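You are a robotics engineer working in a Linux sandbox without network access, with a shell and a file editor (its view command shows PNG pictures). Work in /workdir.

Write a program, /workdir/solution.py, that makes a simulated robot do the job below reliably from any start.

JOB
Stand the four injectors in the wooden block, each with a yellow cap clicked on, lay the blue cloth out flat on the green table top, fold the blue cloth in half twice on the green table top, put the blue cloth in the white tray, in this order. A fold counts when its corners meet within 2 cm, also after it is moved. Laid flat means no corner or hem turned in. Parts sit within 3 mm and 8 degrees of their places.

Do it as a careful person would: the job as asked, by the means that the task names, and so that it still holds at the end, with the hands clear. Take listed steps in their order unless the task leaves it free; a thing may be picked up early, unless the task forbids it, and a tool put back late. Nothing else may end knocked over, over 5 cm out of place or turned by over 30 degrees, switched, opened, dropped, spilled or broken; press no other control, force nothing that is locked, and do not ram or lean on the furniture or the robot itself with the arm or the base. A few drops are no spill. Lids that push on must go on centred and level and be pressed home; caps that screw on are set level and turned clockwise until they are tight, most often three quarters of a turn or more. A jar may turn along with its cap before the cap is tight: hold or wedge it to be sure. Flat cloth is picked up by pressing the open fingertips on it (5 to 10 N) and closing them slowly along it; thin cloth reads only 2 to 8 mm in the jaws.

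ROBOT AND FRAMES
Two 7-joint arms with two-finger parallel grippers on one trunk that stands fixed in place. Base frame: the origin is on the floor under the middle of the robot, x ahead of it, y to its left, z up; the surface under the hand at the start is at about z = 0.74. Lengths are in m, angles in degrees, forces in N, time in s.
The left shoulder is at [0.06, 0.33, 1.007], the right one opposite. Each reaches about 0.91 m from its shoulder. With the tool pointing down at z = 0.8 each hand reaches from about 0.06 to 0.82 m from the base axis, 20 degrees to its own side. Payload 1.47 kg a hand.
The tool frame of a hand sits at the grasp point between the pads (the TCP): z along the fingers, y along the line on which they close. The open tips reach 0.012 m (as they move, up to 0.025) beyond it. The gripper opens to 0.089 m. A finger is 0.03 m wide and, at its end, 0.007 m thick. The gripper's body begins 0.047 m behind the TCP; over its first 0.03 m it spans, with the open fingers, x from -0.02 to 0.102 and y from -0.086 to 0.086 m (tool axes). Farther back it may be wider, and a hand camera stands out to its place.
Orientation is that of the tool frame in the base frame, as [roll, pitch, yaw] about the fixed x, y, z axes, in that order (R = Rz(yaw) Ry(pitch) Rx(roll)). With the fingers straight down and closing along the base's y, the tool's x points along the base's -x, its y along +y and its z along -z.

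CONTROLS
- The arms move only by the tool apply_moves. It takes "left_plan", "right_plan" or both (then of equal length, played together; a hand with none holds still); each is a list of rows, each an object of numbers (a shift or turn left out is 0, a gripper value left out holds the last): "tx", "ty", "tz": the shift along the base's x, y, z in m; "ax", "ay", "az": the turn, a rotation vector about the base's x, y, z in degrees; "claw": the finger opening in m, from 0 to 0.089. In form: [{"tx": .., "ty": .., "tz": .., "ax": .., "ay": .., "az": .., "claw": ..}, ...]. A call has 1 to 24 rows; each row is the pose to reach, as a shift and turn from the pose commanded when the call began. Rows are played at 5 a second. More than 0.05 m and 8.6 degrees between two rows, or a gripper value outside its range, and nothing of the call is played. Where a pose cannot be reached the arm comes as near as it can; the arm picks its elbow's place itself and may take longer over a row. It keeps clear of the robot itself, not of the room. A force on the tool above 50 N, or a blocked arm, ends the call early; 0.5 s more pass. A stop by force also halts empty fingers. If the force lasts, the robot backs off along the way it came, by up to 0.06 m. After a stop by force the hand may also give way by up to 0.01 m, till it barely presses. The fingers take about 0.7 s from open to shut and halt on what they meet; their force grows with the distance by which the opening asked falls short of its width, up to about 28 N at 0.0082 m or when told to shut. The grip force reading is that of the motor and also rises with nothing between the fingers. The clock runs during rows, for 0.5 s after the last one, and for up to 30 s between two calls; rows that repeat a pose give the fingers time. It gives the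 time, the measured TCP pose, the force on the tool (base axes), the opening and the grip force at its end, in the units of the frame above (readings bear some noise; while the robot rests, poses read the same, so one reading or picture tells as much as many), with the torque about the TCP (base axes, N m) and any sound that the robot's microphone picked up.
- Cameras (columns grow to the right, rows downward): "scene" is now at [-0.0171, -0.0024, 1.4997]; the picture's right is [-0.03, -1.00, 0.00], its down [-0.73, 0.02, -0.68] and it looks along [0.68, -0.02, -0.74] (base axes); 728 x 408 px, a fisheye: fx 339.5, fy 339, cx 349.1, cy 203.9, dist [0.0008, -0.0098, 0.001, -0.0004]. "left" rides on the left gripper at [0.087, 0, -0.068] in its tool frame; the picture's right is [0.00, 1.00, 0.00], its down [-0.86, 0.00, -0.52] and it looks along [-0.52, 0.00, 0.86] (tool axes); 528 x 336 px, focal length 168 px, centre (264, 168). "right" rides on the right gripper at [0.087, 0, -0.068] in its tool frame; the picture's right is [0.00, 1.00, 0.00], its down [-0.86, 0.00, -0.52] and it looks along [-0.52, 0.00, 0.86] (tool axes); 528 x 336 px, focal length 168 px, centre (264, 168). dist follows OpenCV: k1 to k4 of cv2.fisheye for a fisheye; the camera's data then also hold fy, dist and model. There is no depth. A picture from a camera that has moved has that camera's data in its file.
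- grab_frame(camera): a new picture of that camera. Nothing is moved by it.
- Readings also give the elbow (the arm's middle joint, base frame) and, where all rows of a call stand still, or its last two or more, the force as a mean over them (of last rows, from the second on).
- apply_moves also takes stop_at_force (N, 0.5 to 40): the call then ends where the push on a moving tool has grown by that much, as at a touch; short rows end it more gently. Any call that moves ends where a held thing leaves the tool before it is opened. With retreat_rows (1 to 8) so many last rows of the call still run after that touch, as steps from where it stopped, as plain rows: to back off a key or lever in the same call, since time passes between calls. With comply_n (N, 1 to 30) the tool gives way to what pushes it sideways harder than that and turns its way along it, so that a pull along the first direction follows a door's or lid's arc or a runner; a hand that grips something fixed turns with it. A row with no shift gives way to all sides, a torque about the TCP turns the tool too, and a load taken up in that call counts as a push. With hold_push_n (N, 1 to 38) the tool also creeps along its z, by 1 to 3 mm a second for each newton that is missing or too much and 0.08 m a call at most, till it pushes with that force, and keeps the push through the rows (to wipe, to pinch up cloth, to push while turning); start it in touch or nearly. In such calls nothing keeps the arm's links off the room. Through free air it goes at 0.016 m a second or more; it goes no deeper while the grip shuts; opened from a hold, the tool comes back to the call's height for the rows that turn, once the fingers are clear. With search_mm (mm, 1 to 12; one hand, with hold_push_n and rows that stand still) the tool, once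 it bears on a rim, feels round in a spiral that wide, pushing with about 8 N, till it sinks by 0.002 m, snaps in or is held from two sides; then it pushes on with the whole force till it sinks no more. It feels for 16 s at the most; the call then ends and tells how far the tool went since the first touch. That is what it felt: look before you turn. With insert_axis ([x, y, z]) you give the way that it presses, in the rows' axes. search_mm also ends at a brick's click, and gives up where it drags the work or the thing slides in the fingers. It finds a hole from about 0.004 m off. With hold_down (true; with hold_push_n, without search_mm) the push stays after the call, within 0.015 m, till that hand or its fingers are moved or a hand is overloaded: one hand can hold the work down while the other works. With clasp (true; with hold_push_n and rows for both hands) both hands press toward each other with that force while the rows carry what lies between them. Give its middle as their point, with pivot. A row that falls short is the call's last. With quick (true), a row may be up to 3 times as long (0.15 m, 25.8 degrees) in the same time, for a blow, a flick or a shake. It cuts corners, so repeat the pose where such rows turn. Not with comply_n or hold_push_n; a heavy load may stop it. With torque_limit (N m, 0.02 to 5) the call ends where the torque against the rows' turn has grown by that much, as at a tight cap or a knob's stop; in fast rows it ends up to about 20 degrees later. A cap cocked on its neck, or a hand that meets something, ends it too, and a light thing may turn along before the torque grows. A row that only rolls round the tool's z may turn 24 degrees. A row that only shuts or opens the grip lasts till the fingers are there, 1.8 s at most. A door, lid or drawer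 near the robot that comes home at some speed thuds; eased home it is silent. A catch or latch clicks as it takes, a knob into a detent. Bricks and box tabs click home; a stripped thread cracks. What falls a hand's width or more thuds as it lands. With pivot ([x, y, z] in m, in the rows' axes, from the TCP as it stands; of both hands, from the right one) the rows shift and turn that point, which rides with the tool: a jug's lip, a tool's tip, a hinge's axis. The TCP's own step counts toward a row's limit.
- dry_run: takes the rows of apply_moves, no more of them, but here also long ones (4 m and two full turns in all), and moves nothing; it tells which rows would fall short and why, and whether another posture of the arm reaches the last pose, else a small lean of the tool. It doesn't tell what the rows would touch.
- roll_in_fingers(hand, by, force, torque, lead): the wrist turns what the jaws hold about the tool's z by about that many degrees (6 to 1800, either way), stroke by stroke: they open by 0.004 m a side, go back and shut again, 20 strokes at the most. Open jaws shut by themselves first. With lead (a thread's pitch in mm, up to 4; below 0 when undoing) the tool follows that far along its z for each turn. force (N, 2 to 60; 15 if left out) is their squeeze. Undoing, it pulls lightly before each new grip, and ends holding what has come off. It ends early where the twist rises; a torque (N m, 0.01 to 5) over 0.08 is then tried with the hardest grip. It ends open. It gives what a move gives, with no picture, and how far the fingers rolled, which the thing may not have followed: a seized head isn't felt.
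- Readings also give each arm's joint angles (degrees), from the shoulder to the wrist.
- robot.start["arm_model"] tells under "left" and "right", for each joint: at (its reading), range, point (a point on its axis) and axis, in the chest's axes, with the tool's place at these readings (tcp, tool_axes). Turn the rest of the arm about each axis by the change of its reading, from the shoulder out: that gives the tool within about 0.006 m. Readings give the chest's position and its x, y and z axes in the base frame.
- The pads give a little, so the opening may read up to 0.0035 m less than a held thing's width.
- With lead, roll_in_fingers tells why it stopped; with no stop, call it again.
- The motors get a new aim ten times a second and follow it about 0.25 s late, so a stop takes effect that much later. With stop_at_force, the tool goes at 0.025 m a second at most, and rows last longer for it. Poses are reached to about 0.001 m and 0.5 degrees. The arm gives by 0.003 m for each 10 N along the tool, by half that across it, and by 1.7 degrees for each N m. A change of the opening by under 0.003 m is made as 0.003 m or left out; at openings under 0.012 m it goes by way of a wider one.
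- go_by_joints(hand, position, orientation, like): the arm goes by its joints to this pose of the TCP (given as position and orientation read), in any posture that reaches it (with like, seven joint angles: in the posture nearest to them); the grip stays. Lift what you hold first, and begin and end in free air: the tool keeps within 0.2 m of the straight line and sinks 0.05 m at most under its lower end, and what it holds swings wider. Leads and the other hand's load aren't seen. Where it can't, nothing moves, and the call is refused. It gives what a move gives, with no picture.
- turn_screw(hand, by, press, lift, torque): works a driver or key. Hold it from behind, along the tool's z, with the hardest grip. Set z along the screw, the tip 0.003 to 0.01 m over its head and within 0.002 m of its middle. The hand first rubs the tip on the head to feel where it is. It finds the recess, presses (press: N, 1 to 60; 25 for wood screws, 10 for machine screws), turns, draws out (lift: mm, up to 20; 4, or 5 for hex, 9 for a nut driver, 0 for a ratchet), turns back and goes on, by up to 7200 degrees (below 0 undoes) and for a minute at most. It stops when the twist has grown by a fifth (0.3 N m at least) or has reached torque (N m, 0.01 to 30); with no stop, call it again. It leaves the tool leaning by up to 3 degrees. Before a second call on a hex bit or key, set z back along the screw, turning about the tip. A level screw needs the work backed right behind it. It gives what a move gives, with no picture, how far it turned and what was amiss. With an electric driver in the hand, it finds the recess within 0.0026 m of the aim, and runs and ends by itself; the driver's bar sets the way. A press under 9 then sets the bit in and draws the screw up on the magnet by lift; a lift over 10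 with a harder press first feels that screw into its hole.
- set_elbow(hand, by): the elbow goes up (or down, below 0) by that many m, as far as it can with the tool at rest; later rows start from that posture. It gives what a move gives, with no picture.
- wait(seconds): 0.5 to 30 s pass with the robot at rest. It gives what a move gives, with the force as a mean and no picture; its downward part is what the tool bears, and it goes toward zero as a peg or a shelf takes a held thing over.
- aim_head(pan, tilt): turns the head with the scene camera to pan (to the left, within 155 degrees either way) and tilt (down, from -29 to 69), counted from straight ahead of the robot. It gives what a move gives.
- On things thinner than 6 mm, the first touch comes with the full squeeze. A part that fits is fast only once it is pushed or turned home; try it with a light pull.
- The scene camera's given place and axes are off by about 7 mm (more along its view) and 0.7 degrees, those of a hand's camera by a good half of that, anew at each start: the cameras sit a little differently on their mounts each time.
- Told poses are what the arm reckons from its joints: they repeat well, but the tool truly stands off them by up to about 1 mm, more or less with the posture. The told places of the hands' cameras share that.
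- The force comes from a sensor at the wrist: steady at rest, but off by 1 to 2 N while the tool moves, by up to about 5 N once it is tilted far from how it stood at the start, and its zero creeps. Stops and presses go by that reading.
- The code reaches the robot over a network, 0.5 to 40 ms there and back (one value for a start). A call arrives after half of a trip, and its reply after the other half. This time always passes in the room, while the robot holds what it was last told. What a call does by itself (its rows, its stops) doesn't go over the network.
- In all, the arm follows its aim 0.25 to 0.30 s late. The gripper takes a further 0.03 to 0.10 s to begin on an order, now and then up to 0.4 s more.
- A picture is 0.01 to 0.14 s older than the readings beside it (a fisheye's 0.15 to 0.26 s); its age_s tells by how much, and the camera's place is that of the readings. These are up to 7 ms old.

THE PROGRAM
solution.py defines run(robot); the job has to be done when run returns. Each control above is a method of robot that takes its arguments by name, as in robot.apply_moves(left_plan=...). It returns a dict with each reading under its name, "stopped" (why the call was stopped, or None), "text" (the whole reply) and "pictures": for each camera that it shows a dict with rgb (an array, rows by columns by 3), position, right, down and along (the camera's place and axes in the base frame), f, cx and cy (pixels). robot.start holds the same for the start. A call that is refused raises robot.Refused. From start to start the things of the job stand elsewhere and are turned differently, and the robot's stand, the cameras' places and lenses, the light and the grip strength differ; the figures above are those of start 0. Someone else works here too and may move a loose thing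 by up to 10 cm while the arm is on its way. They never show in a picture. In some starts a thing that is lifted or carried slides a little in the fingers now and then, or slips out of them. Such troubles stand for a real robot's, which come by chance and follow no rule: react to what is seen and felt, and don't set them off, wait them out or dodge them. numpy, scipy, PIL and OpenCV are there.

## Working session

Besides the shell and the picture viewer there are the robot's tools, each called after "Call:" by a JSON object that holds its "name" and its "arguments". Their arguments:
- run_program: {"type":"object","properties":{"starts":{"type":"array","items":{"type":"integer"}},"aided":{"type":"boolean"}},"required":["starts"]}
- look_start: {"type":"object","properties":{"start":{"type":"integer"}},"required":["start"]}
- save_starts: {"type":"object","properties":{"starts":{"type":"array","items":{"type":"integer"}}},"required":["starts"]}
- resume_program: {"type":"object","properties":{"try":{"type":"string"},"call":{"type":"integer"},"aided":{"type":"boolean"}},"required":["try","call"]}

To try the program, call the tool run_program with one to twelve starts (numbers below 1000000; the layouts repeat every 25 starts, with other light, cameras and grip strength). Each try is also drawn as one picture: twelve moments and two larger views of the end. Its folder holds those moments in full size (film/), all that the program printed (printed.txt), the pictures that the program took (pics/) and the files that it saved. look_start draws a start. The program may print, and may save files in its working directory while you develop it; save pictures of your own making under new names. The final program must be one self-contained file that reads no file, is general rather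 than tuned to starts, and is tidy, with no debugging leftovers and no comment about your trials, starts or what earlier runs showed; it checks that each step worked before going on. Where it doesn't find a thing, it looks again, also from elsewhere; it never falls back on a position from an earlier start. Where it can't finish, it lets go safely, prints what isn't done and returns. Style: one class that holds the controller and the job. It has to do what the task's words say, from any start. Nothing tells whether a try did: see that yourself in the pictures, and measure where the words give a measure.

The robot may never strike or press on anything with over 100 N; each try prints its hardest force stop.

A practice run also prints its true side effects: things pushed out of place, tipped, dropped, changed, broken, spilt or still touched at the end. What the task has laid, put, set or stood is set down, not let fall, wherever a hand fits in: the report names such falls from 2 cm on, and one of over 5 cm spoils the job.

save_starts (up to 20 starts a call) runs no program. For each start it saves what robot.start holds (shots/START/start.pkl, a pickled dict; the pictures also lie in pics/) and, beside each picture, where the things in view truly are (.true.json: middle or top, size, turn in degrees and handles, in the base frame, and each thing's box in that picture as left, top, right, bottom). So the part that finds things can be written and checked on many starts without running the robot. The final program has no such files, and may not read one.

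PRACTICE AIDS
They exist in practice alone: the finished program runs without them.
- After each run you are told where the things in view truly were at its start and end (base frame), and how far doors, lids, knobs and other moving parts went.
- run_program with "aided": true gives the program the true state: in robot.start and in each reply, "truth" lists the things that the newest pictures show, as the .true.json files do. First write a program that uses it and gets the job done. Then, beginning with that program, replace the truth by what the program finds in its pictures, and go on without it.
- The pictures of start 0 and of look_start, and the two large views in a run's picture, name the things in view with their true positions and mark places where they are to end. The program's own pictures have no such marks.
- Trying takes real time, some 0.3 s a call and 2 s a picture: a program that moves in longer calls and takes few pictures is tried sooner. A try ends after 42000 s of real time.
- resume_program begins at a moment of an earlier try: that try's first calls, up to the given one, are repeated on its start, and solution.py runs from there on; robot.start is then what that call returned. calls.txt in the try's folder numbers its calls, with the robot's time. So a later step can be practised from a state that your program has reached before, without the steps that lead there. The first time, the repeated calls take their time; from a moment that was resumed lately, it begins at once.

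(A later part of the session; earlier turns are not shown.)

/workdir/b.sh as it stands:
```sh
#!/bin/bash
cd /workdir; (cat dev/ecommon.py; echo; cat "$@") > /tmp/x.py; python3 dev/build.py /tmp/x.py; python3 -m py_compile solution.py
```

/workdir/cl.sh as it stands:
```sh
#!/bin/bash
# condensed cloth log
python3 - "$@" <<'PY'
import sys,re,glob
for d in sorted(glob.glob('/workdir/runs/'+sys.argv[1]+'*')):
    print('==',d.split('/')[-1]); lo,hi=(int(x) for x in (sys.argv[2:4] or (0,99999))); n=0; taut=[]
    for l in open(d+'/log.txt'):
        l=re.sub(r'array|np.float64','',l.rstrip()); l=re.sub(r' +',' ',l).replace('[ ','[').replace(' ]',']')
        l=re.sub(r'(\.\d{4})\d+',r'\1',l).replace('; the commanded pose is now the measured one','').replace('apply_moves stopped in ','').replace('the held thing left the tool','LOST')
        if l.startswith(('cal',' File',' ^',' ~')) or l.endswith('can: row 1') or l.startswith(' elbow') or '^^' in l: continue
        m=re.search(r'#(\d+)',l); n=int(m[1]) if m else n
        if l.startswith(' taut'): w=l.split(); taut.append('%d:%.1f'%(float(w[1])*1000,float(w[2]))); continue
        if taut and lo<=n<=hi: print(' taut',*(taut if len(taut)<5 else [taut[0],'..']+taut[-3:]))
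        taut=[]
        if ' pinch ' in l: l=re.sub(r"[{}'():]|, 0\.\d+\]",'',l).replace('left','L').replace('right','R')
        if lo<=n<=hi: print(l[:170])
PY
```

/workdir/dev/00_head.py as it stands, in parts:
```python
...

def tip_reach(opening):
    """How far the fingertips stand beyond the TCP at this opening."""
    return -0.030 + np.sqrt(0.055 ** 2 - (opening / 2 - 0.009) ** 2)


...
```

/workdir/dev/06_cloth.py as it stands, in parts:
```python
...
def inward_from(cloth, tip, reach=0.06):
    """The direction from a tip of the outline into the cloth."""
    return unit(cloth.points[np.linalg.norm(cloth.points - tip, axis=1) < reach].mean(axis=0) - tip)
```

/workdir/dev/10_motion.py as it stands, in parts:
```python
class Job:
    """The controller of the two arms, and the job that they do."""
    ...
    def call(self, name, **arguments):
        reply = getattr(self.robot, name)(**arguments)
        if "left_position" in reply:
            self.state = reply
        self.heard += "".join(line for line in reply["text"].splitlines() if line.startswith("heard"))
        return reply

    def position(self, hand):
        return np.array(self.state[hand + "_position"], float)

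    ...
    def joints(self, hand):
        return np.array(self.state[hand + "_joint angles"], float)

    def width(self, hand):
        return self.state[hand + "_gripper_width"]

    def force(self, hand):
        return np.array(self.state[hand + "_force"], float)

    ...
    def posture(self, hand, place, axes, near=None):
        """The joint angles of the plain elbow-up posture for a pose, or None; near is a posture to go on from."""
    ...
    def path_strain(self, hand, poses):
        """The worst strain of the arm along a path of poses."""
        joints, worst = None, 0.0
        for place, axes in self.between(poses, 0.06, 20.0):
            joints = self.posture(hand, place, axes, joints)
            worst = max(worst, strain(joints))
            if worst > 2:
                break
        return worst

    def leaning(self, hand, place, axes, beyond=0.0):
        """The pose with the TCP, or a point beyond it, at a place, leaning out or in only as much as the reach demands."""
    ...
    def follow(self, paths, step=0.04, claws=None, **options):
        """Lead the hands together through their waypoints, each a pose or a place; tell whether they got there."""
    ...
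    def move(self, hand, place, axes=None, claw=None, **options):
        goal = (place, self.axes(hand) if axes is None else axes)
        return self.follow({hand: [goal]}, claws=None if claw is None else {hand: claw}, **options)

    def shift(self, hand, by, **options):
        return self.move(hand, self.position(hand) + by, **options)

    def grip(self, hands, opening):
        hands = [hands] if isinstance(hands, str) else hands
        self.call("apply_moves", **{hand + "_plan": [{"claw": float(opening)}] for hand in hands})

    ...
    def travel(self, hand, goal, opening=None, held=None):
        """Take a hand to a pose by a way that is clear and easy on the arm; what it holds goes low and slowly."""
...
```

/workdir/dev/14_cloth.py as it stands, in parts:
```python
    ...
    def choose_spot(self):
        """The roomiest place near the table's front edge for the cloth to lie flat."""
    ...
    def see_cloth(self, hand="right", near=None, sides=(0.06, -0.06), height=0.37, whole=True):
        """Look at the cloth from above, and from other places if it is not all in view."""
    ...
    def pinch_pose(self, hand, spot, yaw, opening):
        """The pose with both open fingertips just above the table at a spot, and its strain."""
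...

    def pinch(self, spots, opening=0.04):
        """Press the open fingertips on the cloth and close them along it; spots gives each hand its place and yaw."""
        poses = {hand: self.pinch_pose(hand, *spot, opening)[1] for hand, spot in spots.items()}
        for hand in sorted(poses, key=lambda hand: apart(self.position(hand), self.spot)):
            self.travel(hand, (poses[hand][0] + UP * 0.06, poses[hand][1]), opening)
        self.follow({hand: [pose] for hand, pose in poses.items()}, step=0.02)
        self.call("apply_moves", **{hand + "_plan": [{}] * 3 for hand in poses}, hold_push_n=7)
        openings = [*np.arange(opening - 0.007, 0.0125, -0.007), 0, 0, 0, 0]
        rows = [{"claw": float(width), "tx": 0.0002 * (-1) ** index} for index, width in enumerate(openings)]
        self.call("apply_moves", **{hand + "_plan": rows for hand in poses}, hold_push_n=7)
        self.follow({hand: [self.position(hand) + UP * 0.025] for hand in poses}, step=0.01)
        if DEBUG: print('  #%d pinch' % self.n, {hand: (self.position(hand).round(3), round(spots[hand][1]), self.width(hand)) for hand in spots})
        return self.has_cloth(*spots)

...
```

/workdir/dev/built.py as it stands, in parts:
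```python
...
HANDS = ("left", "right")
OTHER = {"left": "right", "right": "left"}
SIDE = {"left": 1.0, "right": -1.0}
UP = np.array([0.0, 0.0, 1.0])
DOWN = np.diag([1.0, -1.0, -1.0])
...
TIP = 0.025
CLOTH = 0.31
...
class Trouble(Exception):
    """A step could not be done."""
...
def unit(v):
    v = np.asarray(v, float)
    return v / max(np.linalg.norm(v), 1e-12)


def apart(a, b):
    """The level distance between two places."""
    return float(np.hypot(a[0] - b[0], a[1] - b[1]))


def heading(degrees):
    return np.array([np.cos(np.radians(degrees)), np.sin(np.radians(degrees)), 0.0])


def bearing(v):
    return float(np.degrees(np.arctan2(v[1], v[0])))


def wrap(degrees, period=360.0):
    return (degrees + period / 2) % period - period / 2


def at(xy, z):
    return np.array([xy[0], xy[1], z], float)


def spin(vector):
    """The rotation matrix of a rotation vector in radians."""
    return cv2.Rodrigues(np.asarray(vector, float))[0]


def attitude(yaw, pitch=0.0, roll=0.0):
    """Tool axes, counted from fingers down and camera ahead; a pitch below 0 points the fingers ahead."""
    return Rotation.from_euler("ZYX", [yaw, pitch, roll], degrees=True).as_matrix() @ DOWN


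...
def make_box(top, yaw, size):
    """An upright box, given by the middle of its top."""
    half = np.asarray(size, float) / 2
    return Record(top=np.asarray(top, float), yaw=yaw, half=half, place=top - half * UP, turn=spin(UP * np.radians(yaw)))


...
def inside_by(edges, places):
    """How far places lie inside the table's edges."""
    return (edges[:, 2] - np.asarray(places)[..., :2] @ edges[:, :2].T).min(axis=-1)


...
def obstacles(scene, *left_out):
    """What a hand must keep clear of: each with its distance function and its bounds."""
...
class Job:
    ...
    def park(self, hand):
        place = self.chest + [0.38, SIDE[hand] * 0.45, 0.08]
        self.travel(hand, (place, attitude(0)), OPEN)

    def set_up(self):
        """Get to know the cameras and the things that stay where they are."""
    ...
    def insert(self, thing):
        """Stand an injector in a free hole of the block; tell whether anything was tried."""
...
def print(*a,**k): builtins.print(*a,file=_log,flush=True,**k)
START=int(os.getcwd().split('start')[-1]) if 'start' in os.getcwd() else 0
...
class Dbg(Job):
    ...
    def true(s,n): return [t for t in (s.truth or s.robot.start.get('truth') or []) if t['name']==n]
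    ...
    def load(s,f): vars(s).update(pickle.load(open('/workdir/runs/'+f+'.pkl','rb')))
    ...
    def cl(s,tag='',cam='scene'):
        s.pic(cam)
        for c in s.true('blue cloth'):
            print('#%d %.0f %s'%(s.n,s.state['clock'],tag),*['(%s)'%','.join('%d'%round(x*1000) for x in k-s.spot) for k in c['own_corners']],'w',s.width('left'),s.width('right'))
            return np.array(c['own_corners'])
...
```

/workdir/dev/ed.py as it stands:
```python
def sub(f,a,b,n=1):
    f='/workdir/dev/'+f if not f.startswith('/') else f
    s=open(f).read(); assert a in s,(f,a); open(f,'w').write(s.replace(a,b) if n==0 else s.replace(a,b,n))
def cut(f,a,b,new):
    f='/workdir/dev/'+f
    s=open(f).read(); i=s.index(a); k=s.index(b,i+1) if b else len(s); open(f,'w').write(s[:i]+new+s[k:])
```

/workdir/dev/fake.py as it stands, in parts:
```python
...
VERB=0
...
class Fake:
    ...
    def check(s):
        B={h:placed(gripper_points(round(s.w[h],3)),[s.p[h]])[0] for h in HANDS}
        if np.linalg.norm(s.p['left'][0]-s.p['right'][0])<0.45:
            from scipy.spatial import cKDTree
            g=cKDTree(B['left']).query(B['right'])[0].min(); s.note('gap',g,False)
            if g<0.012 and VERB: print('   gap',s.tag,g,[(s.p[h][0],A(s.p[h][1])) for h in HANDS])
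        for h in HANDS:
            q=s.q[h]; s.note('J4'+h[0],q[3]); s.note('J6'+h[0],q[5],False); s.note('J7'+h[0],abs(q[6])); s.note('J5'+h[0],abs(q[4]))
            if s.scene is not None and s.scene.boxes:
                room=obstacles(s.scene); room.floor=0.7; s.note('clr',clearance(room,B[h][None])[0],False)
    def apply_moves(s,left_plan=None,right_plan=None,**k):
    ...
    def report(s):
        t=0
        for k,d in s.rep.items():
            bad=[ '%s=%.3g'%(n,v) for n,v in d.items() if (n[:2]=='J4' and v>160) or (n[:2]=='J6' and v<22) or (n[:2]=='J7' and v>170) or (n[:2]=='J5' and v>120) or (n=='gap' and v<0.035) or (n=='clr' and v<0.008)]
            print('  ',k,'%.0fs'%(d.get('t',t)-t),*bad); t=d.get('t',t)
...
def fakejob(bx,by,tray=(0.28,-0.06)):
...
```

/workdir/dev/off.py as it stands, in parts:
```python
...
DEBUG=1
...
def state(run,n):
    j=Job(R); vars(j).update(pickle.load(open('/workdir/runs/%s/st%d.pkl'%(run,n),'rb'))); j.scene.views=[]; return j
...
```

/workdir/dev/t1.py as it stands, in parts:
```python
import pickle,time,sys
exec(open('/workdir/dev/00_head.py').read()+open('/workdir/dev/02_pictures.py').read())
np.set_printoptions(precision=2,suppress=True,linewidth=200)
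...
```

View /workdir/pics/m.png

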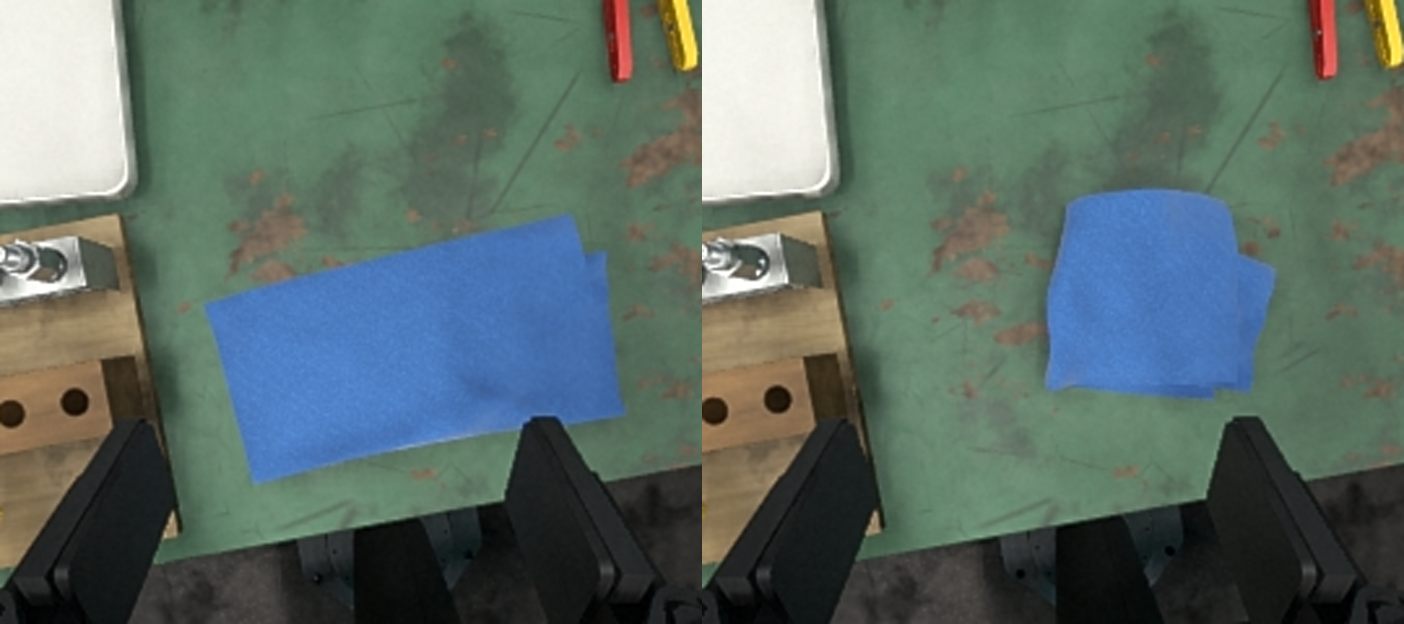

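```bash
cd /workdir; for s in 1 2 3 4 5 6 8 13; do ./cl.sh 031_start$s | grep -E "CLOTH 0\.(4[0-9]|5[0-9])" | head -2 | sed 's/.*|//' ; done; cat /tmp/r2.py 2>/dev/null | head -40; cat dev/off.py | head -30
```

```text
 0.4 0.802 (-18,-265,50) (-15,15,9) (43,163,10) (-79,-7,1)
 0.47 0.773 (-159,-237,8) (52,-28,1) (-108,211,33) (66,-29,1)
 0.43 0.79 (-19,-263,41) (-87,-28,1) (-40,172,4) (-19,-25,1)
 0.48 0.771 (-121,-236,1) (74,-22,4) (-111,211,31) (57,8,1)
 0.48 0.774 (-134,-226,1) (69,1,2) (-108,212,25) (86,-13,1)
 0.45 0.767 (-152,-229,4) (12,11,16) (-115,213,13) (6,-32,4)
 0.43 0.792 (-20,224,52) (-74,-33,1) (17,-212,1) (-95,-70,1)
 0.11 1.022 (98,216,280) (107,-31,82) (100,-255,269) (94,-18,72)
 0.39 0.813 (-18,-256,51) (-8,-79,5) (-45,77,10) (5,-53,1)
 0.54 0.791 (-2,-206,1) (-35,-60,2) (-19,226,51) (-43,-46,14)
 0.37 0.79 (37,-35,5) (-10,-261,12) (-62,-83,1) (-96,92,1)
 0.47 0.795 (-17,-5,13) (-87,-180,1) (-10,-8,14) (-12,214,38)
 0.4 0.796 (-5,216,51) (-78,-35,1) (-103,-203,22) (55,32,1)
 0.5 0.767 (-97,209,21) (59,-23,1) (-137,-235,12) (81,-21,1)
exec(open('/workdir/dev/off.py').read()); exec(open('/workdir/dev/fake.py').read()); DEBUG=0; VERB=1
exec(open('/workdir/dev/e15.py').read()); Job.cl=lambda *a:0
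Job.tighten=lambda s,most: most-0.02
rect=lambda a,b,c,d:[(a,c),(b,c),(b,d),(a,d)]
for bx,by,tr in ((0.58,0.375,(0.26,0)),(0.58,0.225,(0.29,-0.03)),(0.38,0.275,(0.28,-0.01)),(0.43,0.425,(0.29,-0.09))):
  for way,roll in ((1,0),(-1,22)):
    print('==',bx,by,way); j,f=fakejob(bx,by,tr)
    for h in HANDS: j.park(h)
    j.queue=[rect(-.155,.155,-.155,.155),rect(*sorted((-.035*way,.12*way)),-.155,.155),rect(-.055,.1,-.1,.055),rect(.1,.2,.1,.2)]
    c=j.see_cloth(); f.tag='f1'; fold1(j,c,way,roll); f.tag='look'; j.park('left'); c=j.see_cloth(); f.tag='f2'; fold2(j,c,way); f.tag='look2'; j.park('left'); c=j.see_cloth(); f.tag='tray'; totray(j,c,int(way<0))
    f.report()
import pickle,time,sys,glob,json
DEBUG=1
exec(''.join(open(p).read() for p in sorted(glob.glob('/workdir/dev/[0-9][0-9]_*.py'))))
np.set_printoptions(precision=3,suppress=True,linewidth=200)
class R: start=pickle.load(open('/workdir/shots/0/start.pkl','rb'))
def synth(bx,by,things,blk=(-8,0),tray=(0.26,-0.06),basket=0):
    j=Job(R); sc=j.scene; b=np.array([bx,by,0.752])
    sc.boxes={'block':make_box(b+[blk[0]/1000,blk[1]/1000,0.05],0,SIZES['block']),'rack':make_box(b+[0.09,0,0.048],0,SIZES['rack']),'tray':make_box(b+[*tray,0.01],0,SIZES['tray']),'basket':make_box(b+[-0.01,0.272+basket,0.033],0,SIZES['basket'])}
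    j.place_board(); sc.edges=np.array([[-1,0,-(bx-0.16)],[0,-1,-(by-0.785)]]); sc.views=[]
    for k,p,a in things:
        sc.things.append(make_thing({'i':'injector','c':'cap'}[k],b+np.array(p)/1000,UP if a=='^' else -UP if a=='v' else heading(a)))
    return j
A=lambda m:'(%d,%d,%d)'%tuple(Rotation.from_matrix(m@DOWN).as_euler('ZYX',degrees=True).round())
def show(p):
    print(None if p is None else ('c%.1f'%p.cost,A(p.axes),A(p.axes_there),p.goal.place,p.goal.axis,vars(p.hold)))
def pic(run,n):
    f=glob.glob('/workdir/runs/%s/pics/%03d_*.json'%(run,n))[0]; p=json.load(open(f)); p['rgb']=cv2.imread(f[:-4]+'png')[...,::-1]; return p
def nums(run,cam='left'): return sorted(int(f.split('/')[-1].split('_')[0]) for f in glob.glob('/workdir/runs/%s/pics/*_%s.png'%(run,cam)))
def state(run,n):
    j=Job(R); vars(j).update(pickle.load(open('/workdir/runs/%s/st%d.pkl'%(run,n),'rb'))); j.scene.views=[]; return j
def tile(ims,cols,sc=1,name='/workdir/pics/m.png'):
    ims=[np.clip(i if i.ndim==3 else np.dstack([i]*3),0,255).astype(np.uint8) for i in ims]
    ims=[cv2.resize(i,None,fx=sc,fy=sc,interpolation=cv2.INTER_CUBIC if sc>1 else cv2.INTER_AREA) for i in ims]
    H=max(i.shape[0] for i in ims);W=max(i.shape[1] for i in ims)
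    ims=[np.pad(i,((0,H-i.shape[0]),(0,W-i.shape[1]),(0,0))) for i in ims]
    while len(ims)%cols: ims.append(ims[0]*0)
    cv2.imwrite(name,np.vstack([np.hstack(ims[i:i+cols]) for i in range(0,len(ims),cols)])[...,::-1])
```

```bash
cd /workdir; cp dev/14_cloth.py dev/old14.txt; python3 - <<'E'
import sys; sys.path.insert(0,'dev')
from ed import *
s=open('dev/14_cloth.py').read()
head=s[:s.index('    def pinch(self, spots')]
new='''    def pinch(self, spots, opening=0.044):
        """Press the open fingertips on the cloth and close them along it; spots gives each hand its place and yaw."""
        hands = list(spots)
        for wider, aside in ((0, 0), (0.007, 0.003), (0.014, -0.003)):
            poses = {hand: self.pinch_pose(hand, spots[hand][0] + heading(spots[hand][1] + 90) * aside, spots[hand][1], opening + wider)[1]
                     for hand in hands}
            for hand in sorted(poses, key=lambda hand: apart(self.position(hand), self.spot)):
                self.travel(hand, (poses[hand][0] + UP * 0.06, poses[hand][1]), opening + wider)
            self.follow({hand: [pose] for hand, pose in poses.items()}, step=0.02)
            self.call("apply_moves", **{hand + "_plan": [{}] * 3 for hand in poses}, hold_push_n=7)
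            openings = [*np.arange(opening + wider - 0.007, 0.0125, -0.007), 0, 0, 0, 0]
            rows = [{"claw": float(width), "tx": 0.0002 * (-1) ** index} for index, width in enumerate(openings)]
            self.call("apply_moves", **{hand + "_plan": rows for hand in poses}, hold_push_n=7)
            self.follow({hand: [self.position(hand) + UP * 0.012] for hand in poses}, step=0.01)
            if DEBUG: print('  #%d pinch' % self.n, {hand: ((self.tips(hand) - self.spot).round(3), round(spots[hand][1]), self.width(hand)) for hand in hands})
            hands = [hand for hand in hands if not 0.0018 < self.width(hand) < 0.0095]
            if not hands:
                return True
            self.let_go(*hands)
        return False

    def tips(self, hand):
        """Where the shut fingertips are."""
        return self.position(hand) + TIP * self.axes(hand)[:, 2]

    def has_cloth(self, *hands):
        return all(0.0008 < self.width(hand) < 0.02 for hand in hands)

    def pinch_tip(self, hand, tip, inward, goal, depth=0.031):
        """The spot for a ridge along the middle of a tip, with the yaw from which its heading turns best to the goal."""
        spot, turn = tip + inward * depth, wrap(goal - bearing(inward))
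        azimuth = self.azimuth(hand, spot)
        turn += azimuth - self.azimuth(hand, self.spot)
        self.facing[hand] = min((0, 180), key=lambda flip: max(abs(wrap(bearing(inward) + flip - azimuth) + part * turn) for part in (0, 1)))
        return {hand: (spot, bearing(inward) + self.facing[hand])}

    def carry(self, paths, headings, step=0.03, roll=0.0):
        """Lead the fingertips through their points, the held cloth turned to these headings as far as the wrists allow."""
        poses = {}
        for hand, path in paths.items():
            axes, azimuth = self.axes(hand), self.azimuth(hand, self.position(hand))
            yaw = azimuth + wrap(bearing(axes[:, 0] + np.cross(axes[:, 1], -UP)) - azimuth)
            yaw += wrap(headings[hand] + self.facing[hand] - yaw)
            yaws = [np.clip(yaw, *(self.azimuth(hand, point) + np.array([-155, 155]))) for point in path]
            poses[hand] = [self.leaning(hand, point, attitude(yaw, 0, roll), TIP) for point, yaw in zip(path, yaws)]
        self.follow(poses, step=step)
        return self.has_cloth(*paths)

    def let_go(self, *hands, opening=0.03):
        self.grip(hands, opening)
        backs = {hand: self.position(hand) - self.axes(hand)[:, 2] * 0.045 for hand in hands}
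        self.follow({hand: [back, back + UP * 0.05] for hand, back in backs.items()}, step=0.02)

    def set_down(self):
        """Bring the cloth down well within the table, if a hand still has it, and let go."""
        hands = [hand for hand in HANDS if self.has_cloth(hand)]
        for hand in set(HANDS) - set(hands):
            self.park(hand)
        if hands and max(self.tips(hand)[2] for hand in hands) > self.scene.table + 0.03:
            middle = np.mean([self.tips(hand) for hand in hands], axis=0)
            ways = at(self.spot + [0.03, -0.03, 0], middle[2]) - middle, self.spot + [0.03, -0.03, 0.025] - middle
            self.follow({hand: [self.position(hand) + way for way in ways] for hand in hands}, step=0.03)
        if hands:
            self.let_go(*hands)
        if "left" in hands:
            self.park("left")

    def tighten(self, most):
        """Draw the hands apart until the cloth between them is taut; give half their distance."""
        way = unit(self.position("left") - self.position("right"))
        self.call("wait", seconds=0.5)
        rest = (self.force("right") - self.force("left")) @ way / 2
        while True:
            half = np.linalg.norm(self.tips("left") - self.tips("right")) / 2
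            pull = (self.force("right") - self.force("left")) @ way / 2 - rest
            if DEBUG: print('   taut %.4f %.2f' % (half, pull), self.width("left"), self.width("right"))
            if pull > 0.8 or half > most or not self.has_cloth(*HANDS):
                return half
            if not self.follow({hand: [self.position(hand) + way * SIDE[hand] * 0.003] for hand in HANDS}):
                return half

    def trail(self, hand):
        """Let the cloth hang from a hand, then lay it out in a line, so that a corner trails toward the other hand."""
        side, lane = SIDE[hand], self.spot + [-0.01, -0.03, 0]
        here = self.position(hand)
        self.follow({hand: [at(here, lane[2] + 0.2)]}, step=0.025)
        return self.carry({hand: [at((here + lane) / 2, lane[2] + 0.34), lane + [0, -side * 0.2, 0.45], lane + [0, -side * 0.2, 0.41],
                                  lane + [0, -side * 0.05, 0.27], lane + [0, side * 0.21, 0.04]]}, {hand: -side * 90}, 0.035)

    def take_diagonal(self, cloth):
        """Go from corner to corner of the hanging cloth until the hands hold two that lie opposite."""
        tips = cloth.corners[np.argsort(-np.linalg.norm(cloth.corners - cloth.middle, axis=1))]
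        tips = [tip for tip in tips if inside_by(self.scene.edges, tip) > 0.0] or [cloth.middle + 0.001]
        tip = tips[0 if cloth.share > 0.4 else self.tries % len(tips)]
        hand = "right" if tip[1] < self.spot[1] + 0.05 else "left"
        self.park(OTHER[hand])
        if not (self.pinch(self.pinch_tip(hand, tip, inward_from(cloth, tip), -SIDE[hand] * 90)) and self.trail(hand)):
            return False
        for turn in range(4):
            held, hand = hand, OTHER[hand]
            cloth = self.see_cloth(hand, self.spot + [0, SIDE[hand] * 0.1, 0], (SIDE[hand] * 0.08,), 0.28, False)
            tip = cloth.outline[np.argmax(np.linalg.norm((cloth.outline - self.position(held))[:, :2], axis=1))]
            if apart(tip, self.position(held)) < 0.17 or not self.pinch(self.pinch_tip(hand, tip, inward_from(cloth, tip), -SIDE[hand] * 90)):
                return False
            if apart(*map(self.tips, HANDS)) > 0.345 and turn:
                return True
            self.let_go(held)
            self.park(held)
            if not self.trail(hand):
                return False
        return False

    def open_triangle(self):
        """Lay the cloth down folded along its diagonal, and take the corner of the upper half in the right hand."""
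        spot, across = self.spot + [max(self.chest[0] + 0.43 - self.spot[0], 0), -0.035, 0], {"left": -90, "right": 90}
        half = min(apart(*map(self.tips, HANDS)) / 2, 0.18)
        if not self.carry({hand: [spot + [0.1, SIDE[hand] * half, 0.27]] for hand in HANDS}, across):
            return False
        half = self.tighten(0.2)
        if not self.carry({hand: [spot + [x, SIDE[hand] * half, z] for x, z in ((0.1, 0.21), (-0.11, 0.012))] for hand in HANDS}, across):
            return False
        self.let_go("right")
        cloth = self.see_cloth("right", spot, (-0.05,), 0.3, False)
        apex = cloth.outline[np.argmax(cloth.outline[:, 0])]
        return self.pinch(self.pinch_tip("right", apex, inward_from(cloth, apex, 0.1), 135, self.v["apex"][1]), self.v["apex"][0])

    def take_edge(self, cloth, way):
        """Pinch the two far (1) or near (-1) corners of the cloth that lies open."""
        spots = {}
        for hand, tip in zip(HANDS, edge_of(cloth, way)):
            spots.update(self.pinch_tip(hand, tip, inward_from(cloth, tip), bearing([-way, -SIDE[hand]])))
        return self.pinch(spots)

    def lay_flat(self, way):
        """Let the cloth hang from two neighbouring corners and draw it down onto the table, ahead (1) or back (-1)."""
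        spot, headings = self.spot, {hand: bearing([-way, -SIDE[hand]]) for hand in HANDS}
        half = min(apart(*map(self.tips, HANDS)) / 2 - 0.012, 0.118)
        middle = at(np.mean([self.tips(hand) for hand in HANDS], axis=0), spot[2])
        self.follow({hand: [self.position(hand) + UP * 0.08 + unit(middle - self.position(hand)) * [0.012, 0.012, 0]] for hand in HANDS}, step=0.02)
        if not self.carry({hand: [point + [0, SIDE[hand] * half, 0] for point in (middle + UP * 0.27, spot + [-way * 0.13, 0, 0.33])] for hand in HANDS}, headings):
            return False
        half = self.tighten(0.15)
        path = [(-0.165, 0.31), (-0.1, 0.22), (0.02, 0.1), (0.1, 0.045), (0.145, 0.028), (0.137, 0.005)]
        return self.carry({hand: [spot + [way * x, SIDE[hand] * half, z] for x, z in path] for hand in HANDS}, headings)

    def spread_cloth(self):
        """Work on the cloth until it lies flat."""
        relaid = 0
        for _ in range(self.v["tries"]):
            cloth = self.see_cloth(near=self.spot + [0, -0.25 * (self.tries == 0), 0])
            if is_flat(cloth):
                return cloth
            ways = [way for way in (-1, 1) if abs(apart(*edge_of(cloth, way)) - CLOTH) < 0.025]
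            if cloth.share > 0.7 and ways and relaid < 1:
                relaid += 1
                done = self.take_edge(cloth, ways[0]) and self.lay_flat(ways[0])
            else:
                relaid = 0
                done = self.take_diagonal(cloth) and self.open_triangle() and self.lay_flat(1)
            if DEBUG: print('laid', done, relaid)
            self.set_down()
            self.tries += 1
        raise Trouble("the blue cloth does not lie flat")
'''
open('dev/14_cloth.py','w').write(head+new)
open('dev/15_folding.py','w').write('''
    # ------------------------------------------------------------------ folding the cloth

    def first_fold(self, cloth):
        """Lift the cloth by the middles of two sides and draw it down doubled; give the side (1 far, -1 near) of the crease."""
        spot, way = self.spot, 1 if self.spot[0] < self.chest[0] + 0.49 else -1
        left, right = (edge_of(cloth, 1) + edge_of(cloth, -1)) / 2
        along, roll = unit(right - left), -way * self.v["roll1"]
        self.facing, headings = dict.fromkeys(HANDS, 0), dict.fromkeys(HANDS, -90)
        if not self.pinch({"left": (left + along * 0.018, bearing(along)), "right": (right - along * 0.018, bearing(along))}, self.v["op1"]):
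            return None
        half = apart(*map(self.tips, HANDS)) / 2
        self.follow({hand: [self.position(hand) + UP * 0.08] for hand in HANDS}, step=0.02)
        path = [(-0.1, 0.19), (-0.1, 0.16), (-0.06, 0.11), (0, 0.065), (0.06, 0.025), (0.1, 0.011)]
        if not self.carry({hand: [spot + [way * x, SIDE[hand] * half, z] for x, z in path] for hand in HANDS}, headings, 0.025, roll):
            return None
        self.let_go(*HANDS, opening=0.022)
        return way

    def second_fold(self, cloth, crease):
        """Lift the doubled cloth by its middle and draw it down doubled again; give the pose in which it was let go."""
        closed, loose = edge_of(cloth, crease), edge_of(cloth, -crease)
        along, roll = unit(closed.mean(axis=0) - loose.mean(axis=0)), self.v["roll2"]
        self.facing = {"left": 0}
        self.park("right")
        if not self.pinch({"left": (closed.mean(axis=0) - along * self.v["depth2"], bearing(along * crease))}, self.v["op2"]):
            return None
        self.shift("left", UP * 0.16, step=0.02)
        self.cl("up2")
        path = [(-0.2, 0.17), (-0.16, 0.11), (-0.09, 0.075), (-0.01, 0.035), (0.03, 0.015)]
        if not self.carry({"left": [self.spot + [0, y, z] for y, z in path]}, {"left": 0}, 0.025, roll):
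            return None
        pose = self.pose("left")
        self.cl("laid2")
        self.let_go("left", opening=0.022)
        return pose

    def retake(self, pose):
        """Close the fingers again on the crease that they left standing."""
        place, axes = pose
        back = -axes[:, 2]
        self.travel("left", (place + back * 0.07, axes), 0.045)
        self.move("left", place + back * 0.02, axes, step=0.015)
        self.cl("retake", "left")
        for opening, short in ((0.032, 0.008), (0.02, 0.0)):
            self.move("left", place + back * short, axes, opening)
        self.grip("left", 0)
        if DEBUG: print('  retake', self.width("left"))
        return self.has_cloth("left")

    def put_in_tray(self):
        """Draw the folded cloth by its crease over the tray's rim and lay it in."""
        tray, here = self.scene.boxes["tray"], at(self.tips("left"), self.scene.table)
        ahead, along, roll = tray.turn[:, 0], tray.turn[:, 1], self.v["roll2"]
        middle = at(tray.top, here[2]) - ahead * self.v["side"]
        self.carry({"left": [here + [0, 0.02, 0.035]]}, {"left": 0}, 0.02, roll)
        self.cl("lift")
        path = [here + [max(middle[0] - here[0] - 0.05, 0), 0.06, 0.045]] + [middle + along * y + UP * z for y, z in ((-0.17, 0.055), (-0.07, 0.06), (0.02, 0.04), (0.055, 0.02))]
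        held = self.carry({"left": path}, {"left": tray.yaw}, 0.025, roll)
        self.cl("intray")
        self.let_go("left", opening=0.022)
        return held
''')
s=open('dev/06_cloth.py').read().rstrip('\n')+'''


def edge_of(cloth, way):
    """The two far (1) or near (-1) corners, the left one first."""
    corners = cloth.corners[np.argsort(-way * cloth.corners[:, 0])[:2]]
    return corners[np.argsort(-corners[:, 1])]


def is_flat(cloth):
    sides = np.linalg.norm(cloth.corners - np.roll(cloth.corners, 1, axis=0), axis=1)
    return cloth.share > 0.95 and sides.min() > CLOTH - 0.02

'''
open('dev/06_cloth.py','w').write(s)
sub('10_motion.py','''            joints = self.posture(hand, place, axes, joints)
            worst =''','''            joints = self.posture(hand, place, axes, joints)
            if joints is not None and place is poses[0][0] and apart(place, self.position(hand)) < 0.002:
                joints[6] = self.joints(hand)[6] + wrap(joints[6] - self.joints(hand)[6])
            worst =''')
E
grep -n "path_strain" dev/1*.py dev/0*.py
cat > dev/e16.py <<'E'
def variant(i):
    return dict(tries=5,apex=((0.046,0.043),(0.052,0.048),(0.042,0.036))[i%3],roll1=22,op1=(0.04,0.05)[i//6%2],roll2=(-55,-40)[i//3%2],depth2=(0.095,0.075)[i%2],op2=0.07,side=0.0)
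def run(robot):
    j=Dbg(robot); j.limit=520; t0=time.time(); j.v=variant(ORDER.index(START)); print(j.v)
    try:
        j.set_up(); j.scene.heaps=[]; j.park('left'); j.choose_spot()
        c=j.spread_cloth()
        way=j.first_fold(c); j.set_down(); c=j.see_cloth()
        pose=j.second_fold(c,way); j.set_down(); c=j.see_cloth(); j.park('right')
        j.retake(pose); j.put_in_tray(); j.see_cloth('left',j.scene.boxes['tray'].top,(0,),0.25,False); j.cl('end','left')
        print('DONE',j.n,j.state['clock'],time.time()-t0)
    except Exception:
        import traceback; print(traceback.format_exc())
ORDER=[25,26,27,28,29,30,31,32,33,35,37,38]
E
cat > /tmp/r3.py <<'E'
exec(open('/workdir/dev/off.py').read()); exec(open('/workdir/dev/fake.py').read()); DEBUG=0; VERB=1
exec(open('/workdir/dev/e16.py').read()); Job.cl=lambda *a:0
Job.tighten=lambda s,most: most-0.01
rect=lambda a,b,c,d:[(a,c),(b,c),(b,d),(a,d)]
for bx,by,tr in ((0.58,0.375,(0.26,0)),(0.58,0.225,(0.29,-0.03)),(0.48,0.225,(0.29,-0.03)),(0.47,0.425,(0.29,-0.03)),(0.38,0.275,(0.28,-0.01)),(0.43,0.425,(0.29,-0.09))):
    print('==',bx,by); j,f=fakejob(bx,by,tr); j.v=variant(0); j.spot[1]=by-0.34
    for h in HANDS: j.park(h)
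    way=1 if j.spot[0]<0.49 else -1
    j.queue=[[(-.1,-.4),(.05,-.35),(.05,-.25),(-.1,-.25)],[(0,.17),(.05,0),(0,-.2),(-.05,0)],[(0,.17),(.05,0),(0,-.23),(-.05,0)],[(-.11,.18),(.1,-.03),(-.11,-.25)],rect(-.155,.155,-.155,.155),rect(-.155,.155,-.155,.155),rect(*sorted((-.035*way,.12*way)),-.155,.155),rect(-.055,.1,-.1,.055)]
    c=j.see_cloth(near=j.spot+[0,-.25,0]); f.tag='diag'; a=j.take_diagonal(c); f.tag='tri'; b=j.open_triangle(); f.tag='lay'; j.lay_flat(1); j.set_down(); c=j.see_cloth(); f.tag='relay'; j.take_edge(c,-1); j.lay_flat(-1); j.set_down()
    c=j.see_cloth(); f.tag='f1'; j.first_fold(c); f.tag='look'; j.set_down(); c=j.see_cloth(); f.tag='f2'; p=j.second_fold(c,way); f.tag='look2'; j.set_down(); c=j.see_cloth(); j.park('right'); f.tag='retake'; j.retake(p); f.tag='tray'; j.put_in_tray()
    print(a,b); f.report()
E
python3 /tmp/r3.py 2>&1 | awk '!s[$1$2$3]++ || $1!="gap"' | tr '\n' ';' | sed 's/==/\n==/g; s/  */ /g' | cut -c1-900
```

```text
dev/10_motion.py:75:    def path_strain(self, hand, poses):
dev/10_motion.py:195:            options.append((self.path_strain(hand, [start, *way, goal]), way))

== 0.58 0.375;True True; 21s; diag 69s; tri 24s; lay 24s; relay 37s; f1 24s J6l=6.05 J6r=11.1 J7r=171; look 16s J6l=17.7 J6r=21.9; f2 26s; look2 18s; retake 10s; tray 10s clr=-0.0466;
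== 0.58 0.225; UNREACH tray left [ 0.813 -0.001 0.781] (31,-59,-107);True True; 20s; diag 69s J6l=11.9; tri 24s; lay 25s; relay 38s; f1 24s J6l=17 J6r=0.333; look 16s J6r=14; f2 26s; look2 17s; retake 11s; tray 6s clr=-0.0109;
== 0.48 0.225;True True; 20s; diag 69s; tri 24s; lay 25s; relay 38s J4r=164; f1 25s J6l=17.9 J4r=175 J6r=0.145 J7r=197; look 15s J4r=174 J6r=20.7; f2 26s; look2 17s; retake 11s; tray 10s clr=-0.011;
== 0.47 0.425;True True; 21s; diag 68s; tri 24s; lay 24s; relay 36s J4l=164; f1 24s; look 16s; f2 26s; look2 18s; retake 10s; tray 10s clr=-0.011;
== 0.38 0.275;True True; 22s; diag 72s J4r=169; tri 24s J4r=163; lay 25s; relay 38s J4l=160 J4r=162; f1 25s; look 16s; f2 26s; look2 17s; retake 11s; tray 10s clr=-0.011;
== 0.43 0.425;True True; 21s; diag 70s J4r=163; tri 24s J4l=162; lay 24s J4l=162 clr=-0.00255; relay 36s J4l=163; f1 24s; look 16s; f2 26s; look2 18s; retake 10s; tray 10s clr=-0.0109;
```

```bash
cd /workdir; cat > /tmp/r4.py <<'E'
exec(open('/workdir/dev/off.py').read())
for s in sorted(int(d.split('/')[-1]) for d in glob.glob('/workdir/shots/*')):
    if s>14: continue
    T={}
    for f in glob.glob('/workdir/shots/%d/pics/*.true.json'%s):
        d=json.load(open(f)); d=d['things'] if isinstance(d,dict) and 'things' in d else d
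        for t in d: T[t['name']]=t
    t=[v for k,v in T.items() if 'white' in k][0]; c=np.array(t.get('centre',t.get('top'))); yaw=wrap(t.get('turn',t.get('yaw',0)),90)
    j=Job(R); out=[]
    for roll in (-25,-40,-55):
        for pitch in range(0,70,4):
            ok=True
            for y,z in ((-0.17,0.055),(0.055,0.02)):
                a=spin(UP*np.radians(yaw))@spin([np.radians(roll),0,0])@spin([0,-np.radians(pitch),0])@DOWN
                p=at(c,0.74+z)+heading(yaw+90)*y-heading(yaw)*0.022
                q=j.posture('left',p-TIP*a[:,2],a); ok&=q is not None and q[3]>50
            if ok: break
        out.append(pitch)
    print(s,c,round(yaw),out)
E
python3 /tmp/r4.py
```

```text
0 [0.719 0.362 0.751] -7 [0, 4, 12]Traceback (most recent call last):
  File "/tmp/r4.py", line 8, in <module>
    t=[v for k,v in T.items() if 'white' in k][0]; c=np.array(t.get('centre',t.get('top'))); yaw=wrap(t.get('turn',t.get('yaw',0)),90)
      ~~~~~~~~~~~~~~~~~~~~~~~~~~~~~~~~~~~~~~~~^^^
IndexError: list index out of range
```

```bash
cd /workdir; ls shots shots/1/pics runs/031_start4 | head -50 | tr '\n' ' '; python3 - <<'E'
exec(open('/workdir/dev/off.py').read())
seen={}
for f in sorted(glob.glob('/workdir/runs/0*/st*.pkl')):
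    s=int(f.split('start')[1].split('/')[0])%25
    if s in seen: continue
    try: b=pickle.load(open(f,'rb'))['scene'].boxes
    except Exception as e: continue
    seen[s]=b
j=Job(R)
for s,b in sorted(seen.items()):
    t=b['tray']; c=t.top; yaw=t.yaw; out=[]
    for roll in (-25,-40,-55):
        for pitch in range(0,70,4):
            ok=True
            for y,z in ((-0.17,0.055),(0.055,0.02)):
                a=spin(UP*np.radians(yaw))@spin([np.radians(roll),0,0])@spin([0,-np.radians(pitch),0])@DOWN
                p=at(c,0.74+z)+heading(yaw+90)*y-heading(yaw)*0.022
                q=j.posture('left',p-TIP*a[:,2],a); ok&=q is not None and q[3]>50
            if ok: break
        out.append(pitch)
    print(s,b['board'].top[:2],c[:2],round(yaw),out)
E
```

```text
runs/031_start4: c0068.png c0080.png c0094.png c0116.png c0137.png c0149.png c0164.png c0186.png c0214.png c0239.png calls.txt film film.png log.txt pics printed.txt solution.py st116.pkl st137.pkl st149.pkl st164.pkl st186.pkl st214.pkl st239.pkl st68.pkl st80.pkl st94.pkl  shots: 0 1 10 11 12 13 14 2 3 4 5 6 7 8 9  shots/1/pics: 000_left.json 000_left.png 000_left.true.json 1 [0.48  0.275] [0.739 0.275] 0 [0, 0, 0]
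2 [0.429 0.325] [0.727 0.295] -13 [0, 8, 16]
3 [0.43  0.276] [0.694 0.217] -2 [0, 0, 0]
4 [0.579 0.375] [0.838 0.375] 0 [20, 24, 32]
5 [0.481 0.273] [0.754 0.263] -5 [0, 4, 8]
6 [0.38  0.275] [0.658 0.263] 1 [0, 0, 0]
8 [0.58  0.325] [0.839 0.326] 0 [16, 20, 28]
10 [0.43  0.322] [0.71  0.306] -4 [0, 0, 0]
12 [0.429 0.325] [0.721 0.311] 5 [0, 0, 0]
13 [0.58  0.223] [0.87  0.191] 3 [32, 32, 28]
14 [0.479 0.275] [0.77  0.208] -13 [8, 12, 20]
```

```bash
cd /workdir; python3 - <<'E'
import sys; sys.path.insert(0,'dev')
from ed import *
sub('00_head.py','''def tip_reach(''','''def trailing(yaw, roll, slant=0.0):
    """Tool axes rolled to let a cloth trail from the fingers, which slant toward the camera within the cloth's plane."""
    return Rotation.from_euler("ZXY", [yaw, roll, -slant], degrees=True).as_matrix() @ DOWN


def tip_reach(''')
sub('14_cloth.py','step=0.03, roll=0.0):','step=0.03, roll=0.0, slant=0.0):')
sub('14_cloth.py','attitude(yaw, 0, roll), TIP)','trailing(yaw, roll, slant), TIP)')
open('dev/15_folding.py','w').write('''
    # ------------------------------------------------------------------ folding the cloth

    def first_fold(self, cloth):
        """Lift the cloth by the middles of two sides and draw it down doubled, with the crease ahead."""
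        end = self.spot + [np.clip(self.chest[0] + 0.6 - self.spot[0], 0.05, 0.1), 0, 0]
        left, right = (edge_of(cloth, 1) + edge_of(cloth, -1)) / 2
        along = unit(right - left)
        self.facing, headings = dict.fromkeys(HANDS, 0), dict.fromkeys(HANDS, -90)
        if not self.pinch({"left": (left + along * 0.018, bearing(along)), "right": (right - along * 0.018, bearing(along))}, self.v["op1"]):
            return False
        half = apart(*map(self.tips, HANDS)) / 2
        self.follow({hand: [self.position(hand) + UP * 0.08] for hand in HANDS}, step=0.02)
        path = [(-0.19, 0.19), (-0.19, 0.16), (-0.16, 0.11), (-0.1, 0.065), (-0.04, 0.025), (0, 0.011)]
        if not self.carry({hand: [end + [x, SIDE[hand] * half, z] for x, z in path] for hand in HANDS}, headings, 0.025, -self.v["roll1"]):
            return False
        self.let_go(*HANDS, opening=0.022)
        return True

    def second_fold(self, cloth):
        """Lift the doubled cloth by its middle and draw it down doubled again; give the place where it was let go."""
        closed, loose = edge_of(cloth, 1).mean(axis=0), edge_of(cloth, -1).mean(axis=0)
        along, roll = unit(closed - loose), self.v["roll2"]
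        self.facing = {"left": 0}
        self.park("right")
        if not self.pinch({"left": (closed - along * self.v["depth2"], bearing(along))}, self.v["op2"]):
            return None
        self.shift("left", UP * 0.16, step=0.02)
        self.cl("up2")
        path = [(-0.2, 0.17), (-0.16, 0.11), (-0.09, 0.075), (-0.01, 0.035), (0.03, 0.015)]
        if not self.carry({"left": [self.spot + [0, y, z] for y, z in path]}, {"left": 0}, 0.025, roll):
            return None
        place = self.tips("left")
        self.cl("laid2")
        self.let_go("left", opening=0.022)
        return place

    def put_in_tray(self, place):
        """Take the folded cloth by the crease that stands up at a place, draw it over the tray's rim and lay it in."""
        tray, here, roll = self.scene.boxes["tray"], at(place, self.scene.table), self.v["roll2"]
        middle = at(tray.top, here[2]) - tray.turn[:, 0] * (self.v["depth2"] - 0.07)
        path = [middle + tray.turn[:, 1] * y + UP * z for y, z in ((-0.17, 0.055), (-0.07, 0.06), (0.02, 0.04), (0.055, 0.022))]
        for slant in range(0, 44, 4):
            axes = trailing(tray.yaw, roll, slant)
            postures = [self.posture("left", point - TIP * axes[:, 2], axes) for point in path]
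            if all(joints is not None and joints[3] > 60 for joints in postures):
                break
        axes = trailing(0, roll, slant)
        place = place + UP * 0.012 * abs(axes[2, 0]) - TIP * axes[:, 2]
        self.travel("left", (place - axes[:, 2] * 0.07, axes), 0.045)
        self.move("left", place - axes[:, 2] * 0.02, axes, step=0.015)
        self.cl("retake", "left")
        for opening, short in ((0.032, 0.008), (0.02, 0.0)):
            self.move("left", place - axes[:, 2] * short, axes, opening)
        self.grip("left", 0)
        if DEBUG: print('  retake', slant, self.width("left"))
        self.carry({"left": [here + [0, 0.02, 0.035]]}, {"left": 0}, 0.02, roll, slant)
        self.cl("lift")
        held = self.carry({"left": [here + [max(middle[0] - here[0] - 0.07, 0), 0.06, 0.045], *path]}, {"left": tray.yaw}, 0.025, roll, slant)
        self.cl("intray")
        self.let_go("left", opening=0.022)
        return held
''')
s=open('dev/e16.py').read()
s=s.replace("way=j.first_fold(c)","j.first_fold(c)").replace("second_fold(c,way)","second_fold(c)").replace("j.retake(pose); j.put_in_tray()","j.put_in_tray(pose)")
open('dev/e16.py','w').write(s)
s=open('/tmp/r3.py').read()
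s=s.replace("way=1 if j.spot[0]<0.49 else -1","way=1").replace("second_fold(c,way)","second_fold(c)").replace("f.tag='retake'; j.retake(p); f.tag='tray'; j.put_in_tray()","f.tag='tray'; j.put_in_tray(p)")
open('/tmp/r3.py','w').write(s)
E
python3 /tmp/r3.py 2>&1 | awk '!s[$1$2$3]++ || $1!="gap"' | tr '\n' ';' | sed 's/==/\n==/g; s/  */ /g' | cut -c1-900; ./b.sh dev/e16.py
```

```text
== 0.58 0.375;True True; 21s; diag 69s; tri 24s; lay 24s; relay 37s; f1 25s; look 16s; f2 26s; look2 18s; tray 25s J5l=140 clr=-0.0347;
== 0.58 0.225; UNREACH f2 left [ 0.616 -0.115 0.896] (-1,0,0);True True; 20s; diag 69s J6l=11.9; tri 24s; lay 25s; relay 38s; f1 25s; look 16s; f2 25s; look2 17s; tray 20s J6l=17.2 J5l=158 clr=-0.0196;
== 0.48 0.225; swing look left [0.38 0.45 1.09];True True; 20s; diag 69s; tri 24s; lay 25s; relay 38s J4r=164; f1 24s; look 18s; f2 26s; look2 17s; tray 21s clr=-0.0108;
== 0.47 0.425;True True; 21s; diag 68s; tri 24s; lay 24s; relay 36s J4l=164; f1 24s; look 16s; f2 26s; look2 18s; tray 18s clr=-0.0109;
== 0.38 0.275;True True; 22s; diag 72s J4r=169; tri 24s J4r=163; lay 25s; relay 38s J4l=160 J4r=162; f1 24s; look 16s; f2 26s; look2 17s; tray 21s clr=-0.0106;
== 0.43 0.425;True True; 21s; diag 70s J4r=163; tri 24s J4l=162; lay 24s J4l=162 clr=-0.00255; relay 36s J4l=163; f1 24s; look 16s; f2 26s; look2 18s; tray 19s clr=-0.0109;
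```

```bash
cd /workdir; python3 - <<'E'
import sys; sys.path.insert(0,'dev')
from ed import *
sub('14_cloth.py','''    def let_go(self''','''    def lift(self, hands, by):
        self.follow({hand: [self.leaning(hand, self.tips(hand) + by, self.axes(hand), TIP)] for hand in hands}, step=0.02)

    def let_go(self''')
sub('14_cloth.py','''self.follow({hand: [at(here, lane[2] + 0.2)]}, step=0.025)''','''self.lift([hand], UP * 0.15)''')
sub('14_cloth.py','''        self.follow({hand: [self.position(hand) + UP * 0.08 + unit(middle - self.position(hand)) * [0.012, 0.012, 0]] for hand in HANDS}, step=0.02)
''','''        self.follow({hand: [self.leaning(hand, self.tips(hand) + UP * 0.08 + unit(middle - self.tips(hand)) * 0.012, self.axes(hand), TIP)]
                     for hand in HANDS}, step=0.02)
''')
sub('15_folding.py','''self.follow({hand: [self.position(hand) + UP * 0.08] for hand in HANDS}, step=0.02)''','self.lift(HANDS, UP * 0.08)')
sub('15_folding.py','''self.shift("left", UP * 0.16, step=0.02)''','self.lift(["left"], UP * 0.16)')
sub('15_folding.py','axes = trailing(tray.yaw, roll, slant)','axes = trailing(tray.yaw, -35, slant)')
sub('15_folding.py','{"left": 0}, 0.02, roll, slant)','{"left": 0}, 0.02, -35, slant)')
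sub('15_folding.py','{"left": tray.yaw}, 0.025, roll, slant)','{"left": tray.yaw}, 0.025, -35, slant)')
sub('15_folding.py','(0.055, 0.022))]','(0.055, 0.018))]')
s=open('dev/fake.py').read()
s=s.replace("room=obstacles(s.scene); room.floor=0.7;","sc=Record(**vars(s.scene)); t=sc.boxes['tray']; sc.boxes={k:b for k,b in sc.boxes.items() if k!='tray'}; sc.boxes.update({i:make_box(t.top+heading(t.yaw+90*i)*0.116,t.yaw+90*i,(0.004,0.235,0.022)) for i in range(4)}); room=obstacles(sc); room.floor=0.7;")
open('dev/fake.py','w').write(s)
E
python3 /tmp/r3.py 2>&1 | awk '!s[$1$2$3]++ || $1!="gap"' | tr '\n' ';' | sed 's/==/\n==/g; s/  */ /g; s/True True.*f1/f1/' | cut -c1-900; ./b.sh dev/e16.py
```

```text
== 0.58 0.375;f1 24s; look 16s; f2 26s; look2 18s; tray 20s;
```

```bash
cd /workdir; python3 /tmp/r3.py 2>&1 | tr '\n' ';' | sed 's/==/\n==/g; s/  */ /g' | sed 's/True True.*f1/f1/' | cut -c1-400
```

```text
== 0.58 0.375;f1 25s; look 16s; f2 26s; look2 18s; tray 19s J6l=17.5 J5l=123;
== 0.58 0.225;f1 25s; look 16s; f2 26s; look2 17s; tray 20s J6l=2.8 J5l=172 clr=0.00374;
== 0.48 0.225; swing look left [0.38 0.45 1.09];f1 24s; look 18s; f2 26s; look2 17s; tray 21s;
== 0.47 0.425;f1 24s; look 16s; f2 26s; look2 18s; tray 19s;
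== 0.38 0.275;f1 24s; look 16s; f2 26s; look2 17s; tray 21s;
== 0.43 0.425;f1 24s; look 16s; f2 26s; look2 18s; tray 20s;
```

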